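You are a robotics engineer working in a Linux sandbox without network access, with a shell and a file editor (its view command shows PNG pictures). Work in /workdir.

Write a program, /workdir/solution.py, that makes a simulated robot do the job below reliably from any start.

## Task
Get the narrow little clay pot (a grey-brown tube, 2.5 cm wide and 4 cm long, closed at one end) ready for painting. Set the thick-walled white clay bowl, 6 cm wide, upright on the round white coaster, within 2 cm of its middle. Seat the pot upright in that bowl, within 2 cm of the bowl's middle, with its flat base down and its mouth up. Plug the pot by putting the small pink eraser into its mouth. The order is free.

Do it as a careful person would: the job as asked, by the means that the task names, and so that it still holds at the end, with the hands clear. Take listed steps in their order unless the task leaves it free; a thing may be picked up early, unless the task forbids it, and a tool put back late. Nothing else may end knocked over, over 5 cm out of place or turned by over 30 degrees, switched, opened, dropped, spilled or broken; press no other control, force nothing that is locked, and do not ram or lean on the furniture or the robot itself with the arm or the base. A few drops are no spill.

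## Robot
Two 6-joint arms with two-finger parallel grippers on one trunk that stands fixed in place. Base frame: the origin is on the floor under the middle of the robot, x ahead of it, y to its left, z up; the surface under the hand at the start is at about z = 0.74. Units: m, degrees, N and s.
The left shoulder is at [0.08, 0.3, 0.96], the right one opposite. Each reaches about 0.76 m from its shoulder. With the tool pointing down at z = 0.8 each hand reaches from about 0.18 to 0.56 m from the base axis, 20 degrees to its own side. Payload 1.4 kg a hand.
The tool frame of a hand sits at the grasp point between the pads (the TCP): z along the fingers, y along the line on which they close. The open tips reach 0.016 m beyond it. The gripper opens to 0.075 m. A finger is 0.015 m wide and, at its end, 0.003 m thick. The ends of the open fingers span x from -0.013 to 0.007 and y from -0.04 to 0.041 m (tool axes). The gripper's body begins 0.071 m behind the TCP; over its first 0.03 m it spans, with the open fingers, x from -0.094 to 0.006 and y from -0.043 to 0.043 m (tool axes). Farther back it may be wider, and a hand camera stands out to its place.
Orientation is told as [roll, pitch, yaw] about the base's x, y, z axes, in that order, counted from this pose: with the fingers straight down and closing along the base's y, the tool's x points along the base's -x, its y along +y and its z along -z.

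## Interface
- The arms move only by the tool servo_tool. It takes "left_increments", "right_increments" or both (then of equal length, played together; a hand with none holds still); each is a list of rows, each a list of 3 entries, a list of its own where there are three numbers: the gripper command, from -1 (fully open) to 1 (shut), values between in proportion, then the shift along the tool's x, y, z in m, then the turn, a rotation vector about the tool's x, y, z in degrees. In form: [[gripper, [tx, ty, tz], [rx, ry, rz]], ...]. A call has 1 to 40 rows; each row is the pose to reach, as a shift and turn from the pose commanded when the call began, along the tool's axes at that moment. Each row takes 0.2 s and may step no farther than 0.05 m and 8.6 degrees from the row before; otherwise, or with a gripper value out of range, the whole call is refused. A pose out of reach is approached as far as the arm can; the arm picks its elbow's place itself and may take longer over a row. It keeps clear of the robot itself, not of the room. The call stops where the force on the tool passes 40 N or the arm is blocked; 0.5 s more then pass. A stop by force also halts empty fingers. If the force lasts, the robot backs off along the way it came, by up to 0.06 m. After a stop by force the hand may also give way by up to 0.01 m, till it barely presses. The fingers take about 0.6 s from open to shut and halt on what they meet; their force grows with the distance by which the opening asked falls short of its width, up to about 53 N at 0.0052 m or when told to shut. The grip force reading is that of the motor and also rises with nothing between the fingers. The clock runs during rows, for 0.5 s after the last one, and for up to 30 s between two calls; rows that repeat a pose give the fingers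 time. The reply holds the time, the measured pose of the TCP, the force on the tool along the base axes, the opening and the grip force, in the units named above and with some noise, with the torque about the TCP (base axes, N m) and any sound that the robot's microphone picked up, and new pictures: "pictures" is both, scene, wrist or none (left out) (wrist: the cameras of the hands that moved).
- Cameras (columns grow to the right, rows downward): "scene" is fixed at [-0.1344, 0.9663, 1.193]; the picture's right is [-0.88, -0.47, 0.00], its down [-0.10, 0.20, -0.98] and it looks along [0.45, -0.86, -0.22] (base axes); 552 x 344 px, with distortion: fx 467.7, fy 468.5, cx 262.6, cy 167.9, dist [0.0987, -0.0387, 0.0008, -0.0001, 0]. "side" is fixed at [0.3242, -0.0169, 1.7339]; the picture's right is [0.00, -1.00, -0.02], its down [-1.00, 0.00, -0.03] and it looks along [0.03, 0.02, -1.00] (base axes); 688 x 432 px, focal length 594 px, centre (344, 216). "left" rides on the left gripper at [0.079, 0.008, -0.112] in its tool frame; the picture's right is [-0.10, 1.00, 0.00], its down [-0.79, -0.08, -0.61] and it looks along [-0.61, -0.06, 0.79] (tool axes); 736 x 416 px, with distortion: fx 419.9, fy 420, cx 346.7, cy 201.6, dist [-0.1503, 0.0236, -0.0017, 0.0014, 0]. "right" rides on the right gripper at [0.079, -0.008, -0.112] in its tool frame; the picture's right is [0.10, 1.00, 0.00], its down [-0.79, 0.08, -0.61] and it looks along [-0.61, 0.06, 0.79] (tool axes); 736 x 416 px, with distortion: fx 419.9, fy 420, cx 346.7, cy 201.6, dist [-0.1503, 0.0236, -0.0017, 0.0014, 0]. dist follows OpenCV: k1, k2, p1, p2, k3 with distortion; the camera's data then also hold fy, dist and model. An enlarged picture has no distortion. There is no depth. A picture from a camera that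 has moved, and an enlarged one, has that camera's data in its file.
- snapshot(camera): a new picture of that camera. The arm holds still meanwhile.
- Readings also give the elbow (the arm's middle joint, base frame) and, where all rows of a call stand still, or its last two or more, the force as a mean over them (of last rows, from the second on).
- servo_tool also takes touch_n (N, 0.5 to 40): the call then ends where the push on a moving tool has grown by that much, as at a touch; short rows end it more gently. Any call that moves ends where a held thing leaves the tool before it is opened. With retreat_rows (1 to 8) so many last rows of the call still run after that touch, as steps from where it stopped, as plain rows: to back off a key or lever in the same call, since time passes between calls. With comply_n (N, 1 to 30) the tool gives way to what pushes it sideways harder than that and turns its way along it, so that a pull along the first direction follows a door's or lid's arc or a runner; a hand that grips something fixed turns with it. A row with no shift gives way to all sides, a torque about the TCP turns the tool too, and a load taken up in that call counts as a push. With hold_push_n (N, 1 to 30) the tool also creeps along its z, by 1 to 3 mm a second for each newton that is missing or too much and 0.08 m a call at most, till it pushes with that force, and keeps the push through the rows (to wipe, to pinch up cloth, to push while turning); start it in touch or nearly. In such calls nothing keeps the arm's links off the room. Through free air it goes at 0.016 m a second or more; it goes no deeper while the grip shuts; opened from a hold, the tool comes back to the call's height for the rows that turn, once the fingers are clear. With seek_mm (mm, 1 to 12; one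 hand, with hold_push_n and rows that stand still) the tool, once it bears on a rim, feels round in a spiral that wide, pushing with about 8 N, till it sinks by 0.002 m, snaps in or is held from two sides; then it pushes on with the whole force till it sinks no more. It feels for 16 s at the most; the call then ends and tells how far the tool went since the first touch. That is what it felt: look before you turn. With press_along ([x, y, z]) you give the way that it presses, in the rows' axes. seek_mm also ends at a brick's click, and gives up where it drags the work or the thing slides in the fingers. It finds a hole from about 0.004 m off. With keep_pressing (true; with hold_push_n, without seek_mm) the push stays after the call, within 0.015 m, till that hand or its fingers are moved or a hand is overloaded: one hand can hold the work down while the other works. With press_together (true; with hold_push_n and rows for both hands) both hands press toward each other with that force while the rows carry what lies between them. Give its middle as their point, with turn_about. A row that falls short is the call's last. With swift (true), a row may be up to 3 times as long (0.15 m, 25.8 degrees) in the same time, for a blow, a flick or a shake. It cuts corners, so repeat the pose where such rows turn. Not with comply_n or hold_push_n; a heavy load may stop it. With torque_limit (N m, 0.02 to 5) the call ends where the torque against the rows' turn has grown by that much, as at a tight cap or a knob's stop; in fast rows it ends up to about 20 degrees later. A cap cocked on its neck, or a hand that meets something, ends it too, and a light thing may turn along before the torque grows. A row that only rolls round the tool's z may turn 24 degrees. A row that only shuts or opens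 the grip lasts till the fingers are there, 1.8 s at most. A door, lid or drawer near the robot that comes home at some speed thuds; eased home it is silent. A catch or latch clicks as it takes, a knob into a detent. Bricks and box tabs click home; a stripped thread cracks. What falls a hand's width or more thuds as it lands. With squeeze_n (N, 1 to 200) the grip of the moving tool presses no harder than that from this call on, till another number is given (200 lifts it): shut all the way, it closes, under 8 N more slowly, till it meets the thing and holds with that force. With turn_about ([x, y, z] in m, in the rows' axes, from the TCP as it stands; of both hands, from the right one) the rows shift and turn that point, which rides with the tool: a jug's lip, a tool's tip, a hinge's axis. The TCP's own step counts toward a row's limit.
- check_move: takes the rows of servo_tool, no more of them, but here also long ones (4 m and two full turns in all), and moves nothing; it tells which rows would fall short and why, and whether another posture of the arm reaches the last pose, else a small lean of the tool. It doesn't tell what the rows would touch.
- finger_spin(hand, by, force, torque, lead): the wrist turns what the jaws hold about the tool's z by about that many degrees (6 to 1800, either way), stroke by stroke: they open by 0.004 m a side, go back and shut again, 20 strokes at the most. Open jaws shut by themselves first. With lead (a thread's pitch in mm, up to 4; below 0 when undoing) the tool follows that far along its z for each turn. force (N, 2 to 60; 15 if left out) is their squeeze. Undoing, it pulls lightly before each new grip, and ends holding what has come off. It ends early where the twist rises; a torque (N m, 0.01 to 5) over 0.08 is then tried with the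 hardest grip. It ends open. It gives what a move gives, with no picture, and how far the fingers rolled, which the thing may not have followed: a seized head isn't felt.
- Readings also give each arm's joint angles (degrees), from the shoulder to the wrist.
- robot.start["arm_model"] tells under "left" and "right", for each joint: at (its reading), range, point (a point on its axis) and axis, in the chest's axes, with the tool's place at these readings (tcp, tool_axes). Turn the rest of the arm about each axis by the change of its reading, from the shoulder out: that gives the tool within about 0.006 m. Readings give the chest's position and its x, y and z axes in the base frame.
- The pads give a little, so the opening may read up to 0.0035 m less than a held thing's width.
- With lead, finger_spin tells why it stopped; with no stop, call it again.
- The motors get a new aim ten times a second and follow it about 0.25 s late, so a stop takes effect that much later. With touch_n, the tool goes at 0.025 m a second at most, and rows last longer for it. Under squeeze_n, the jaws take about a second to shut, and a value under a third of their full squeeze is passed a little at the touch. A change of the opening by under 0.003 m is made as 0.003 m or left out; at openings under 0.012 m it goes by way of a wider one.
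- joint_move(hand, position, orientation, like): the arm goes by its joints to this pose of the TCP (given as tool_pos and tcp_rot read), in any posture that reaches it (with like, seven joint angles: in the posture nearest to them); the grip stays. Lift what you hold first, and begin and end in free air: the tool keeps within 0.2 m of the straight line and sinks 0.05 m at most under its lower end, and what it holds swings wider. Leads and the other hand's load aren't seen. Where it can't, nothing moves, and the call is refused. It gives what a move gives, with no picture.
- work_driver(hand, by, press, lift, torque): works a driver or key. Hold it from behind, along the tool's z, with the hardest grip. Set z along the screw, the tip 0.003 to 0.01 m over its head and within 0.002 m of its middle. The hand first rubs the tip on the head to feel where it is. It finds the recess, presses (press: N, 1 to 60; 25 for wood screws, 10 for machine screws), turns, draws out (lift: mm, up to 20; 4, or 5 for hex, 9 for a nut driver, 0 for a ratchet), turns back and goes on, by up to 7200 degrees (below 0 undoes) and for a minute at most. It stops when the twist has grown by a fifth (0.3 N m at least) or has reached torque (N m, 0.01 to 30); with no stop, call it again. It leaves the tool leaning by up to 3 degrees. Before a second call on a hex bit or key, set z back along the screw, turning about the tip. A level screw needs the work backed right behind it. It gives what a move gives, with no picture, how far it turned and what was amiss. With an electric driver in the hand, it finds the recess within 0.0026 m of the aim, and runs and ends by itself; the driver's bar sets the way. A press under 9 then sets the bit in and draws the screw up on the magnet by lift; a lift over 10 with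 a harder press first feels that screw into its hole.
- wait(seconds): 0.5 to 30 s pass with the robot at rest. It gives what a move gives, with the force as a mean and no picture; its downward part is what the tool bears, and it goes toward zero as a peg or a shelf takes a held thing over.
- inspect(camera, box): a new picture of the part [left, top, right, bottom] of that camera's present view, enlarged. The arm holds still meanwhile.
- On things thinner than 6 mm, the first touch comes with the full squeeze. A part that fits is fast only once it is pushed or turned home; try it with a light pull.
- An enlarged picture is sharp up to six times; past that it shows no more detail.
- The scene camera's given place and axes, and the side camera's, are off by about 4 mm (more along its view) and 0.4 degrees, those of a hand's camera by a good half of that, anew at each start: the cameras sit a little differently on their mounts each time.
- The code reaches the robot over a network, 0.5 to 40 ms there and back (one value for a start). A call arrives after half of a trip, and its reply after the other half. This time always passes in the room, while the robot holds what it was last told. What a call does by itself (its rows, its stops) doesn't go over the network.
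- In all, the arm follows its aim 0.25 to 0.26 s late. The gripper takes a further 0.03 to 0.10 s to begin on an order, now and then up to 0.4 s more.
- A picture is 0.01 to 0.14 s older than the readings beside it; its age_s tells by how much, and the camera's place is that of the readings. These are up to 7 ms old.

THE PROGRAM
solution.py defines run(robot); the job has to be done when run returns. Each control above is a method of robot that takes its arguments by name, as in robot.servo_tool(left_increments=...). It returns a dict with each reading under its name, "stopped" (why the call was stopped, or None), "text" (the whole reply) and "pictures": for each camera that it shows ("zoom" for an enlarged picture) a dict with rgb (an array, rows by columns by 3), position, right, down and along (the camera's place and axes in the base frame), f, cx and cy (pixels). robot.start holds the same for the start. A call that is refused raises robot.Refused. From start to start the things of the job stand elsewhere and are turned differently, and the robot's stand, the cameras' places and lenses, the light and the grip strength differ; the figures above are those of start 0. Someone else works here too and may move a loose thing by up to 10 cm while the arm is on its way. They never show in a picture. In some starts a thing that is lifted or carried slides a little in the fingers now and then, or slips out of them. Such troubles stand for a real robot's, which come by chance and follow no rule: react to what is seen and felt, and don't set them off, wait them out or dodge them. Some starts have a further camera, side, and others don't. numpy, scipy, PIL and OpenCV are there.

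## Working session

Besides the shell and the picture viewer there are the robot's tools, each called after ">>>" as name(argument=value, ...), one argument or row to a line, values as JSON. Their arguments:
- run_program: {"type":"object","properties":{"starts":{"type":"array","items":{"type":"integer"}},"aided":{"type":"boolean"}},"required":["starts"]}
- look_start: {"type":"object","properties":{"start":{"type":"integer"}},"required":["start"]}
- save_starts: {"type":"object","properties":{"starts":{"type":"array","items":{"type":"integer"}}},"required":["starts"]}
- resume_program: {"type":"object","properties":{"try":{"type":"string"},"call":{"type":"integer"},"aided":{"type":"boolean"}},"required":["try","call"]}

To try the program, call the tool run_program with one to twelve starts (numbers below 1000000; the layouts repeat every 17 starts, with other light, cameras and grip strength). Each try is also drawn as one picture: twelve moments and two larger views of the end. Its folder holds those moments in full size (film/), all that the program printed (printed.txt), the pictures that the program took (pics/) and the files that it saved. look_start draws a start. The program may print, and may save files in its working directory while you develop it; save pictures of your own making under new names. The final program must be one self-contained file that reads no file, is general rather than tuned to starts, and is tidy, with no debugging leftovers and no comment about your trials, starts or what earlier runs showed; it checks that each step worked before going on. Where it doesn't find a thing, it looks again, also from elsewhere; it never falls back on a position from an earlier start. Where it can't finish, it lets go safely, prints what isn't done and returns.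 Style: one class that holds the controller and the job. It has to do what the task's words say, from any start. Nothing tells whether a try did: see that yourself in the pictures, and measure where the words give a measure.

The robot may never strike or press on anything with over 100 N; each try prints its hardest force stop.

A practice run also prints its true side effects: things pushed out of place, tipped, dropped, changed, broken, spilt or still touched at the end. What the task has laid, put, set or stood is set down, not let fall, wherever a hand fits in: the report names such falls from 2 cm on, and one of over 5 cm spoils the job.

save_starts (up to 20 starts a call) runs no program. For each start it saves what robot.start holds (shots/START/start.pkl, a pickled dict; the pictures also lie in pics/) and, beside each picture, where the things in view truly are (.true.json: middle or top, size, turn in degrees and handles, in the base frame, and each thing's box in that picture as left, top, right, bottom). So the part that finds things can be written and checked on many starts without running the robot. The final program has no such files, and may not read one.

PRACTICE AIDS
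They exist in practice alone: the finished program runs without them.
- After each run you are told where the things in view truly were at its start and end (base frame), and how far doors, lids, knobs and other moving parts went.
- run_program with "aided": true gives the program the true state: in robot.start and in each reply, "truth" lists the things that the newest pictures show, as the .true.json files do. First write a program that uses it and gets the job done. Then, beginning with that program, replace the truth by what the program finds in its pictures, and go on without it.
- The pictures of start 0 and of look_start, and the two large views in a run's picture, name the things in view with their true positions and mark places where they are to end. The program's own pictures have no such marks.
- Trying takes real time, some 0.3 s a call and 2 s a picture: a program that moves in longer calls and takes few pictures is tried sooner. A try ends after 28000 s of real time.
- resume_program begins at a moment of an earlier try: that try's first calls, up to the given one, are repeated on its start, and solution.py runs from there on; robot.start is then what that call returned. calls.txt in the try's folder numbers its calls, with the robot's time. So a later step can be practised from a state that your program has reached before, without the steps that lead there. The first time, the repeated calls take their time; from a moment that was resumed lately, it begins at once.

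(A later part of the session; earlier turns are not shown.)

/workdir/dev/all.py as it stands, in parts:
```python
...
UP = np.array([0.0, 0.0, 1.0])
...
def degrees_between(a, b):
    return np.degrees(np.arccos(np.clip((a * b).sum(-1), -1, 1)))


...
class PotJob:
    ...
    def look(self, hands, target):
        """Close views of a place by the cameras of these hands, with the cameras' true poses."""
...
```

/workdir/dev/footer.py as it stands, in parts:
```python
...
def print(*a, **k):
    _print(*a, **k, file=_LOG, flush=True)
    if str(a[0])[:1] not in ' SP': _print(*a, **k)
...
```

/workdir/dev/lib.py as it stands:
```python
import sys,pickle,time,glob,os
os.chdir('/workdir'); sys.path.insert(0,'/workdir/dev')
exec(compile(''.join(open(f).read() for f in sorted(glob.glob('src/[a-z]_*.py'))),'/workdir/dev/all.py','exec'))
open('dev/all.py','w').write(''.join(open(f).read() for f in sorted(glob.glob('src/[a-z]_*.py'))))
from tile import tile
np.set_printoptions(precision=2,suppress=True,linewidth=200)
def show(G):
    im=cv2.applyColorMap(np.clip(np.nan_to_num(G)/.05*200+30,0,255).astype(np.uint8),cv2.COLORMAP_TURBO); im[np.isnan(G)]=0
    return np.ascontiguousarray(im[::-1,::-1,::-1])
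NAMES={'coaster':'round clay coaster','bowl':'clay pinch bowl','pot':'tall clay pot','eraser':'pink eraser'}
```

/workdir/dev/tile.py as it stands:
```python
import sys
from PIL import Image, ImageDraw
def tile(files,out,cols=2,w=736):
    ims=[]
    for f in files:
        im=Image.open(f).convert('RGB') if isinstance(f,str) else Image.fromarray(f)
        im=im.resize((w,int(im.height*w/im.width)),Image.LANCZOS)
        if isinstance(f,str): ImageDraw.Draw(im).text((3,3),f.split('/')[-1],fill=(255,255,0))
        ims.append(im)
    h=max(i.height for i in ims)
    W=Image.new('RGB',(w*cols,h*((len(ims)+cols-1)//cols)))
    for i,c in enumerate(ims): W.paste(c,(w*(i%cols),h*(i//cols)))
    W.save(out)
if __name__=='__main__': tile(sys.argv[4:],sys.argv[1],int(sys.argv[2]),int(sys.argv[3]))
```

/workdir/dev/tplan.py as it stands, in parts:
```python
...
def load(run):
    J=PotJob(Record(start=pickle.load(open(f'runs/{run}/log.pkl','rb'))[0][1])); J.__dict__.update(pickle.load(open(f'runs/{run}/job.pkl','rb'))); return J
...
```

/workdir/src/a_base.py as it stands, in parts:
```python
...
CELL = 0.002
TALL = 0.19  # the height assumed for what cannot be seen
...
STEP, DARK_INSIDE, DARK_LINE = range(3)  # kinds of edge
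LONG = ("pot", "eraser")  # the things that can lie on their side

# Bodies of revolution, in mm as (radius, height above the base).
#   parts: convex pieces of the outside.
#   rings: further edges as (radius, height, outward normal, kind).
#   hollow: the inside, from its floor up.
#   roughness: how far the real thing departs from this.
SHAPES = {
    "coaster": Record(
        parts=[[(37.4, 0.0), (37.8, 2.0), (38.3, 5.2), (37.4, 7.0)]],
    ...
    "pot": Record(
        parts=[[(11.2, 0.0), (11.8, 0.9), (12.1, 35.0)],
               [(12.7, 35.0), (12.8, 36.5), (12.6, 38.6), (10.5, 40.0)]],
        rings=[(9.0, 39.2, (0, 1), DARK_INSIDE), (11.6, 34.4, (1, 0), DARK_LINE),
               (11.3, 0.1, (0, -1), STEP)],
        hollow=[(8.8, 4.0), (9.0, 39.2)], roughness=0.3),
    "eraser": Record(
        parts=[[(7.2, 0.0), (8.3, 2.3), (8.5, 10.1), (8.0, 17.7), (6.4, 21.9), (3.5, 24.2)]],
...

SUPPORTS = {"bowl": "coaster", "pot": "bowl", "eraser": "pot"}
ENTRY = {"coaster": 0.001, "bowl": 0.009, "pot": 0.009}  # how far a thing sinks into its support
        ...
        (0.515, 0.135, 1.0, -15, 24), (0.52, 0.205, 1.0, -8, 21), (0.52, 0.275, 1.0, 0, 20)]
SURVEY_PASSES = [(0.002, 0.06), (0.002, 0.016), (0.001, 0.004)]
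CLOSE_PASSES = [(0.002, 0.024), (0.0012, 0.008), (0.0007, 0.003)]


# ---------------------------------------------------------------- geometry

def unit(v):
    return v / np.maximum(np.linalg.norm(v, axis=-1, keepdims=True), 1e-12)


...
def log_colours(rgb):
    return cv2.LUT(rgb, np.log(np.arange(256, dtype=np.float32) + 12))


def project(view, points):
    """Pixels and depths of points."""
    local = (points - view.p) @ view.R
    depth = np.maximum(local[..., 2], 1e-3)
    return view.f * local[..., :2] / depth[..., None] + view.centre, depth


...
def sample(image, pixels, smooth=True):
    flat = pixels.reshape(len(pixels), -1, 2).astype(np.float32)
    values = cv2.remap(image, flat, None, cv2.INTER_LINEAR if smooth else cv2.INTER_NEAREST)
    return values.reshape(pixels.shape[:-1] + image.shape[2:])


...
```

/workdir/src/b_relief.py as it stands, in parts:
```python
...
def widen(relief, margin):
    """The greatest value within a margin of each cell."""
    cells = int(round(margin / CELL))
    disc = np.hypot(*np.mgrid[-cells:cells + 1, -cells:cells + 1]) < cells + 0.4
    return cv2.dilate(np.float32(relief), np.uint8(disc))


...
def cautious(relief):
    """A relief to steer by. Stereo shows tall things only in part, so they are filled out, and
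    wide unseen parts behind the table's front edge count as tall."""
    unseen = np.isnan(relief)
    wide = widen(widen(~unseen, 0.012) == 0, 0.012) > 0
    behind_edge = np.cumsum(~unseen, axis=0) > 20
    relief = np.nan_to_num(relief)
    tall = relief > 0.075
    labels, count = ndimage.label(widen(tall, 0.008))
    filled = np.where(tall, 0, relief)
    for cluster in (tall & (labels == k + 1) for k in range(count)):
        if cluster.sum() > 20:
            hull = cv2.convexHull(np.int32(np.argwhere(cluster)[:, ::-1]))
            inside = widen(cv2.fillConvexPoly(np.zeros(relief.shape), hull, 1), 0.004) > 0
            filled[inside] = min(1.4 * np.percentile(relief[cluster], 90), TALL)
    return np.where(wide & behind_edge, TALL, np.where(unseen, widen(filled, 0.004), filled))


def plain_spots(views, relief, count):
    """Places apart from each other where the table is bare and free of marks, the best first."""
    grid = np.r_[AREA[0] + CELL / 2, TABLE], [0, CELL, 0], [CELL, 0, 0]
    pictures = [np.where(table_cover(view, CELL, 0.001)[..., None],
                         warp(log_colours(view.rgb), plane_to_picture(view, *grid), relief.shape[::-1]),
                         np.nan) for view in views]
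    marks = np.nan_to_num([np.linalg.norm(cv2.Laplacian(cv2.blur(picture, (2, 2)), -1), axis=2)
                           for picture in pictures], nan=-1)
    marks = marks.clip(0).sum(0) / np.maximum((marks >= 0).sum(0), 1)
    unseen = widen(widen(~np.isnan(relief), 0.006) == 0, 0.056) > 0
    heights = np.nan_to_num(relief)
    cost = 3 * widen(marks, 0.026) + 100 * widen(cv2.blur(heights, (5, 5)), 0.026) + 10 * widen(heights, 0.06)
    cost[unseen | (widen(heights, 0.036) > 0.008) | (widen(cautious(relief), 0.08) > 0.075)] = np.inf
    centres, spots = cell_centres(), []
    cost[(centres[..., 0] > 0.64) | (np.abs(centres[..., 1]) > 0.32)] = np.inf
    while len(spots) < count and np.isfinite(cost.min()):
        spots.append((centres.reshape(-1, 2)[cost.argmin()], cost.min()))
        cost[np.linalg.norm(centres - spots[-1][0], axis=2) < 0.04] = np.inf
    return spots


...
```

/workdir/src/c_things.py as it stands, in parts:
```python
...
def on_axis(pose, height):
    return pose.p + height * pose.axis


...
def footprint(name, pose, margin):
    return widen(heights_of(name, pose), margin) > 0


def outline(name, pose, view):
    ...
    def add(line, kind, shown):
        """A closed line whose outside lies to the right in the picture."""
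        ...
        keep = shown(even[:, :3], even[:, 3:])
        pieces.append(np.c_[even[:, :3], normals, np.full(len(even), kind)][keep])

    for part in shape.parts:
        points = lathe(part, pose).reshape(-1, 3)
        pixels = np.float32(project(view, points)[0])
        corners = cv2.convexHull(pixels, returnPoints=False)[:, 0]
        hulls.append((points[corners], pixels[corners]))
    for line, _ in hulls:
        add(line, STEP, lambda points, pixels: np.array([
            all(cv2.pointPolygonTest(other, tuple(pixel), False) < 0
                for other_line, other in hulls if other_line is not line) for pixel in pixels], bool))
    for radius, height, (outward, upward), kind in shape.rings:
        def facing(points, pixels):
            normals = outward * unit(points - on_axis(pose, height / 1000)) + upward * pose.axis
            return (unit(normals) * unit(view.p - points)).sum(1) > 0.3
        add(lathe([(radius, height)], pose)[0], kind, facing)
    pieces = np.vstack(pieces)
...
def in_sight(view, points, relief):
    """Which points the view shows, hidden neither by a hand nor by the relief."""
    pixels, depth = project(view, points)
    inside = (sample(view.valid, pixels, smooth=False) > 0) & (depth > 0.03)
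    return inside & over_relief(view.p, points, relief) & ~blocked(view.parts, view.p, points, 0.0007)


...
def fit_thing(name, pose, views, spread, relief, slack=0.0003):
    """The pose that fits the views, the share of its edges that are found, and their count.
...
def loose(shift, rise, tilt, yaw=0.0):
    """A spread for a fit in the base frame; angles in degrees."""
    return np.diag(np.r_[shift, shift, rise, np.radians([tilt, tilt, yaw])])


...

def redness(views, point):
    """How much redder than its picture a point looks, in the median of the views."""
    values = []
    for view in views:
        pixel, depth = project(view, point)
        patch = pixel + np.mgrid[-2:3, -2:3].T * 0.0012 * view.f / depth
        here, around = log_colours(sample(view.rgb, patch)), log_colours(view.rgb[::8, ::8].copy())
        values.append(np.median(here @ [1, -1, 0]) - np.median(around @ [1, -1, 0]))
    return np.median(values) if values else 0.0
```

View /tmp/a.png

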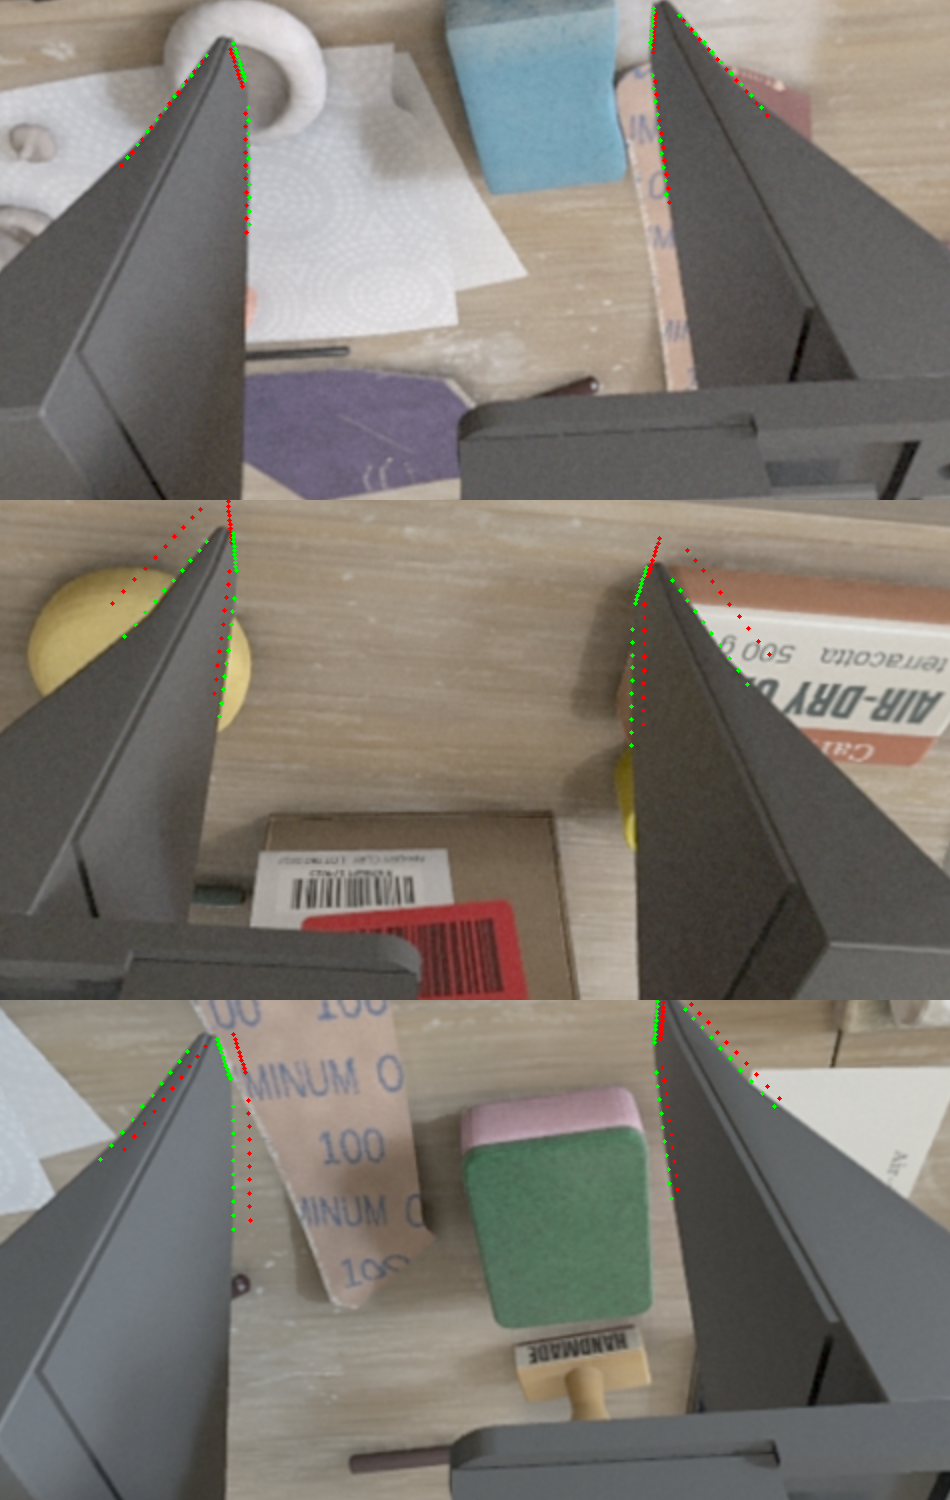

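```bash
cd /workdir; cp -r src src_015; python - <<'E'
import re
def sub(f,a,b,n=1):
    s=open(f).read(); assert s.count(a)>=1,(f,a); open(f,'w').write(s.replace(a,b) if n==0 else s.replace(a,b,n))
f='src/a_base.py'
sub(f,'''LONG = ("pot", "eraser")  # the things that can lie on their side
''','''POTS = ("pot", "plugged pot")
LONG = POTS + ("eraser",)  # the things that can lie on their side
''')
sub(f,'''#   parts: convex pieces of the outside.
''','''#   parts: convex pieces of the outside. A third is the plug, whose height varies: it only hides.
''')
sub(f,'''SHAPES = {
''','''POT_PARTS = [[(11.2, 0.0), (11.8, 0.9), (12.1, 35.0)],
             [(12.7, 35.0), (12.8, 36.5), (12.6, 38.6), (10.5, 40.0)]]
POT_RINGS = [(11.6, 34.4, (1, 0), DARK_LINE), (11.3, 0.1, (0, -1), STEP)]
SHAPES = {
''')
sub(f,'''        parts=[[(11.2, 0.0), (11.8, 0.9), (12.1, 35.0)],
               [(12.7, 35.0), (12.8, 36.5), (12.6, 38.6), (10.5, 40.0)]],
        rings=[(9.0, 39.2, (0, 1), DARK_INSIDE), (11.6, 34.4, (1, 0), DARK_LINE),
               (11.3, 0.1, (0, -1), STEP)],
        hollow=[(8.8, 4.0), (9.0, 39.2)], roughness=0.3),
''','''        parts=POT_PARTS, rings=POT_RINGS + [(9.0, 39.2, (0, 1), DARK_INSIDE)],
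        hollow=[(8.8, 4.0), (9.0, 39.2)], roughness=0.3),
    "plugged pot": Record(
        parts=POT_PARTS + [[(8.5, 40.0), (8.0, 42.0), (6.4, 46.0), (3.5, 48.0)]],
        rings=POT_RINGS + [(8.6, 39.4, (1, 0.5), STEP)], hollow=[], roughness=0.3),
''')
s=open(f).read()
a=s.index('SUPPORTS = {'); b=s.index('LEANS = ')
s=s[:a]+'''SUPPORTS = {"eraser": "pot", "bowl": "coaster", "plugged pot": "bowl"}
ENTRY = {None: 0.0, "coaster": 0.001, "bowl": 0.009, "pot": 0.009}  # how far a thing sinks into its support
AIM = {None: 0.01, "coaster": 0.003, "bowl": 0.0015, "pot": 0.0008}  # how well it is centred over it
LEAST_ENTRY = 0.0055  # of the eraser into the pot, before it is let go
FLUSH = 0.051  # the top of the eraser over the pot's base, once it is well in
PINK = 0.15
FOUND = {"coaster": 0.35, "bowl": 0.35, "pot": 0.4, "plugged pot": 0.4, "eraser": 0.5}  # share of edges
# Where the pads take a thing: (height on its axis, depth along the fingers). The first is for seating it.
POT_GRASPS = [(0.029, 0.009), (0.029, 0.013), (0.020, 0.009), (0.020, 0.013), (0.011, 0.009)]
GRASPS = {"bowl": [(0.0145, 0.009)], "pot": POT_GRASPS, "plugged pot": POT_GRASPS,
          "eraser": [(0.0195, 0.009), (0.017, 0.012), (0.011, 0.012)]}
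'''+s[b:]
s=s.replace('''SURVEY_PASSES =''','''TOUR_SHIFTS = [(0.0, 0.0, 0.0), (0.01, 0.07, 0.0), (-0.04, -0.015, 0.02)]  # for looking from elsewhere
SURVEY_PASSES =''')
s=s.replace('''CLOSE_PASSES = [(0.002, 0.024), (0.0012, 0.008), (0.0007, 0.003)]
''','''CLOSE_PASSES = [(0.002, 0.024), (0.0012, 0.008), (0.0007, 0.003)]
MOST_CARRIES = 24
MOST_TROUBLES = 10
''')
open(f,'w').write(s)

f='src/b_relief.py'
sub(f,'''hull, 1), 0.004) > 0''','''hull, 1), 0.014) > 0''')
sub(f,'''    return np.where(wide & behind_edge, TALL, np.where(unseen, widen(filled, 0.004), filled))
''','''    gap, nearest = ndimage.distance_transform_edt(unseen, CELL, return_indices=True)
    guessed = np.maximum(filled, widen(filled, 0.004)[tuple(nearest)] * (gap < 0.016))
    return np.where(wide & behind_edge, TALL, np.where(unseen, guessed, filled))
''')
sub(f,'''    cost[unseen | (widen(heights, 0.036) > 0.008) | (widen(cautious(relief), 0.08) > 0.075)] = np.inf
''','''    from_tall = ndimage.distance_transform_edt(cautious(relief) < 0.075, CELL)
    cost += 20 * (0.14 - from_tall).clip(0)
    cost[unseen | (widen(heights, 0.036) > 0.008) | (from_tall < 0.07)] = np.inf
''')

f='src/c_things.py'
sub(f,'for line, _ in hulls:\n        add(','for line, _ in hulls[:2]:\n        add(')
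s=open(f).read()
a=s.index('def redness(')
s=s[:a]+'''def redness(view, points, size):
    """How much redder than the picture as a whole patches of this size around points look."""
    pixels, depth = project(view, points)
    patches = pixels[:, None] + np.mgrid[-2:3, -2:3].reshape(2, -1).T * size / 4 * view.f / depth.mean()
    here, around = log_colours(sample(view.rgb, patches)), log_colours(view.rgb[::8, ::8].copy())
    return np.median(here @ [1, -1, 0], axis=1) - np.median(around @ [1, -1, 0])


def plug_top(pot, views, relief):
    """How far from a pot's base the pink in its mouth ends; None if the mouth is not pink."""
    heights = np.arange(0.041, 0.075, 0.001)
    points, tops = on_axis(pot, heights[:, None]), []
    for view in views:
        steepness = unit(view.p - points[0]) @ pot.axis
        if -0.1 < steepness < 0.92 and in_sight(view, points[:20], relief).all():
            red = redness(view, points, 0.002)
            pink = np.cumprod(red > max(PINK, 0.5 * red[:3].max())).sum()
            tops.append(0.040 + pink / 1000 - 0.006 * np.tan(np.arcsin(steepness)) if pink else np.nan)
    return np.nanmin(tops) if np.isfinite(tops).sum() > np.isnan(tops).sum() - 0.5 > -len(tops) else None
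'''
open(f,'w').write(s)
E
grep -n "redness" -r src dev/footer.py; ls runs/015_start0/pics | tail -8; tail -22 runs/015_start0/log.txt | sed 's/  */ /g' | cut -c1-250
```

```text
src/c_things.py:252:def redness(view, points, size):
src/c_things.py:267:            red = redness(view, points, 0.002)
src/e_see.py:184:            if name == "eraser" and redness(seeing, middle(name, fit.pose)) < 0.15:
228_zoom.json
228_zoom.png
242_left.json
242_left.png
243_right.json
243_right.png
244_zoom.json
244_zoom.png
 glide l to [537.1 135.2 47.2] by [ 0. 0. 20.] miss [-0.5 0.2 -1.9] 0.3 F [-0.2 0.1 -2.2] w 15.6 
 PICK True
 look l [ 0. -0.1 0. ] 0.1 {'eraser': ([0.535, 0.141, 0.771], 0)}
 fit#41 eraser share 0.96 n 49 moved [ 0.3 -0.2 -0.4] turned 0.5 tilt 0.5 base [542. 133.5 17.6]
 glide l to [536.7 135.4 65.4] by [ 0. 0. 20.] miss [-1.1 0.1 -1.9] 0.2 F [-0.4 0.6 -2.6] w 15.6 
 glide l to [496. -21.3 106.8] by [ -39.6 -156.9 43.3] miss [0.6 1. 0.7] 0.4 F [-3.8 3.9 -0.1] w 15.6 
 look l [ 0. -0.4 0. ] 0.1 r [0.2 0.1 0. ] 0.0 {'eraser': ([0.496, -0.016, 0.832], 4)}
 fit#42 eraser share 0.82 n 91 moved [-0.1 0.9 0.4] turned 2.5 tilt 4.3 base [502.2 -23.3 80.2]
 fit#44 pot share 0.67 n 284 moved [-0.9 -0.5 0.3] turned 1.4 tilt 1.4 base [501.5 -24. 17.3]
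 glide l to [496.7 -22.8 88.9] by [ 0. -2.1 -18.5] miss [0.7 0.2 1.4] 0.5 F [-5.9 4.3 -0.6] w 15.6 
 settle l by [ 0. -2.1 -18.5] miss [0.1 0.1 0.3] 0.6 calls 2 
 look l [ 0.1 -0.1 -0.1] 0.1 r [0.1 0. 0. ] 0.0 {'eraser': ([0.496, -0.018, 0.814], 4)}
 fit#46 eraser share 0.90 n 90 moved [ 0.1 -0.2 -0.3] turned 2.0 tilt 2.7 base [500.7 -24.5 61.3]
 fit#48 pot share 0.65 n 241 moved [-0.4 -0.4 -0. ] turned 1.3 tilt 1.3 base [501.3 -24.1 17.1]
 sink 0.1 [-1.7 0.2 9. ] [-1.3 -0.5 6.9] [ 1.1 -1.9 7.5] [-0.3 -0.6 5.8] [-0.1 -0.5 3.6] [-0.1 -1.3 2.9] [-0.2 -1. 1.1] [-0.4 -0.8 0.1]
 fingers l 32.0 -> 31.6 force 0.0 
 glide l to [496. -23.5 121.6] by [ 0. 0. 45.] miss [ 0. 0.9 -2.7] 0.6 F [-1.2 0.6 -2.4] w 31.6 
 look l [-0.1 -0.4 -0.1] 0.0 r [ 0. 0. -0.] 0.0 {'bowl': ([0.498, -0.018, 0.757], 0), 'coaster': ([0.498, -0.018, 0.744], 0), 'pot': ([0.497, -0.018, 0.778], 5), 'eraser': ([0.496, -0.017, 0.793], 6)}
 fit#50 pot share 0.67 n 198 moved [ 0.5 -1.4 -0.3] turned 4.8 tilt 4.8 base [503.3 -26.3 16.8]
 PUT True
 glide l to [330. 340. 240.] by [-165.8 362.9 121.3] miss [-0.5 -0.9 2.5] 0.5 F [-2.4 -1.6 -3.2] w 31.6 
time 370 cpu 91
```

```bash
cd /workdir; python - <<'E'
f='src/c_things.py'
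s=open(f).read()
a=s.index('def plug_top(')
s=s[:a]+'''def is_pink(views, point):
    return bool(views) and np.median([redness(view, point[None], 0.005) for view in views]) > PINK


def plug_top(pot, views, relief):
    """How far from a pot's base the pink in its mouth ends; None if the mouth is not pink."""
    points = on_axis(pot, np.arange(0.040, 0.075, 0.001)[:, None])
    mouths, tops = [], []
    for view in views:
        steepness = unit(view.p - points[0]) @ pot.axis
        if steepness > 0.1 and in_sight(view, points[:5], relief).all():
            red = redness(view, points, 0.002)
            mouths.append(red[:2].mean())
            pink = np.cumprod(red > 0.5 * mouths[-1]).sum()
            if mouths[-1] > PINK and steepness < 0.92 and in_sight(view, points[:pink + 2], relief).all():
                tops.append(0.0395 + pink / 1000 - 0.006 * np.tan(np.arcsin(steepness)))
    return np.percentile(tops, 25) if tops and np.median(mouths) > PINK else None
'''
open(f,'w').write(s)
E
cat > dev/tplug.py <<'E'
from lib import *
def load_fits(run):
    L=pickle.load(open(f'runs/{run}/fits.pkl','rb'))
    return L
def thaw(e):
    n,name,pose,V,spread,rel,f,T=e
    V=[Record(**{**vars(v),'rgb':cv2.imdecode(v.rgb,-1),'valid':cv2.imdecode(v.valid,-1)}) for v in V]
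    return n,name,pose,V,spread,cv2.imdecode(rel,-1)/1000,f,T
if __name__=='__main__':
  for run in ['015_start0','015_start5','015_start6','015_start1','015_start2','015_start7']:
    for e in [e for e in load_fits(run) if e[1]=='pot' and len(e[3])==2][-(1 if run[-1] in '056' else 3):]:
        n,name,pose,V,spread,rel,f,T=thaw(e)
        rel=np.where(footprint('pot',f.pose,0.004),0.02,rel)
        g=fit_thing('plugged pot',pose,V,loose(.002,.002,6,5),rel)
        pts=on_axis(g.pose,np.arange(.04,.062,.002)[:,None])
        print(run,n,'share %.2f -> %.2f tilt %.1f true %d'%(f.share,g.share,degrees_between(g.pose.axis,UP),T['pot']['tilt']),'top',plug_top(g.pose,V,rel),[plug_top(g.pose,[v],rel) for v in V],'true %.0f'%((T['eraser']['centre'][2]-T['pot']['centre'][2])*1e3+32))
        for v in V: print('    ',v.hand,'%.2f'%(unit(v.p-pts[0])@g.pose.axis),redness(v,pts,.002))
E
python dev/tplug.py
```

```text
015_start0 50 share 0.67 -> 0.68 tilt 4.4 true 5 top 0.04584885931319066 [np.float64(0.04581090113605879), np.float64(0.04596273384458626)] true 47
     left 0.74 [ 0.3   0.3   0.31  0.31  0.33  0.34  0.15 -0.03 -0.03  0.04  0.07]
     right 0.60 [ 0.42  0.39  0.38  0.35  0.31  0.23 -0.04 -0.04 -0.04 -0.04 -0.04]
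015_start5 56 share 0.63 -> 0.63 tilt 0.7 true 3 top 0.03948059502036785 [np.float64(0.038800451573955244), np.float64(0.041521025359605654)] true 42
     left 0.41 [0.34 0.13 0.06 0.05 0.05 0.06 0.06 0.06 0.06 0.07 0.08]
     right 0.55 [ 0.35  0.35  0.31  0.08 -0.01 -0.01 -0.   -0.01 -0.01 -0.04 -0.04]
015_start6 79 share 0.70 -> 0.68 tilt 7.7 true 8 top 0.04468254356998765 [np.float64(0.04547855878312343), np.float64(0.04441720516560906)] true 47
     left 0.56 [0.3  0.31 0.31 0.33 0.34 0.12 0.08 0.09 0.08 0.06 0.05]
     right 0.56 [ 0.4   0.37  0.38  0.37  0.34 -0.03 -0.04 -0.04 -0.04 -0.04 -0.05]
015_start1 98 share 0.49 -> 0.72 tilt 8.0 true 11 top None [None, None] true 73
     left 0.61 [0.28 0.3  0.3  0.3  0.3  0.3  0.3  0.3  0.3  0.31 0.32]
     right 0.56 [-0.08 -0.08 -0.08 -0.08 -0.08 -0.08 -0.08 -0.08 -0.08 -0.08 -0.08]
015_start1 102 share 0.71 -> 0.73 tilt 7.4 true 11 top None [None, None] true 71
     left 0.44 [0.31 0.3  0.3  0.3  0.3  0.31 0.32 0.34 0.35 0.36 0.38]
     right 0.56 [-0.08 -0.08 -0.08 -0.08 -0.08 -0.08 -0.08 -0.08 -0.08 -0.08 -0.08]
015_start1 106 share 0.67 -> 0.66 tilt 7.4 true 11 top None [None, None] true 74
     left 0.58 [0.21 0.3  0.31 0.31 0.31 0.31 0.31 0.31 0.31 0.32 0.32]
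     right 0.57 [-0.08 -0.08 -0.08 -0.08 -0.08 -0.08 -0.08 -0.08 -0.08 -0.08 -0.08]
015_start2 55 share 0.35 -> 0.41 tilt 0.5 true 11 top None [None, None] true 86
     left 0.67 [ 0.08  0.09  0.05  0.04  0.   -0.03 -0.03 -0.02  0.14  0.28  0.3 ]
     right 0.55 [ 0.1   0.05 -0.03 -0.05 -0.04 -0.05 -0.05  0.37  0.38  0.36  0.13]
015_start2 60 share 0.28 -> 0.37 tilt 2.8 true 11 top None [None, None] true 87
     left 0.71 [ 0.09  0.08  0.06  0.04  0.03 -0.01 -0.04 -0.04  0.03  0.24  0.31]
     right 0.70 [ 0.06  0.06  0.02 -0.01  0.01  0.02  0.28  0.36  0.36  0.36  0.13]
015_start2 65 share 0.31 -> 0.42 tilt 3.1 true 11 top None [None, None] true 85
     left 0.72 [ 0.04  0.02  0.01 -0.01 -0.01 -0.04 -0.08 -0.04  0.25  0.28  0.27]
     right 0.69 [0.05 0.05 0.01 0.   0.   0.06 0.35 0.35 0.35 0.35 0.35]
015_start7 42 share 0.58 -> 0.74 tilt 9.6 true 11 top None [None, None] true 91
     right 0.52 [ 0.11  0.09  0.06  0.01 -0.01 -0.03 -0.04 -0.05 -0.04 -0.    0.27]
     left 0.46 [0.04 0.04 0.04 0.04 0.04 0.04 0.04 0.04 0.04 0.04 0.04]
015_start7 46 share 0.68 -> 0.77 tilt 9.1 true 11 top None [None, None] true 73
     right 0.47 [0.29 0.42 0.41 0.41 0.41 0.42 0.41 0.4  0.4  0.4  0.41]
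     left 0.47 [0.04 0.04 0.04 0.04 0.04 0.04 0.04 0.04 0.04 0.04 0.04]
015_start7 48 share 0.37 -> 0.73 tilt 8.9 true 12 top 0.05871951820004087 [None, np.float64(0.05871951820004087)] true 57
     left 0.44 [0.04 0.04 0.04 0.04 0.04 0.04 0.04 0.04 0.04 0.04 0.04]
     right 0.62 [0.37 0.37 0.37 0.37 0.37 0.37 0.37 0.36 0.38 0.38 0.37]
```

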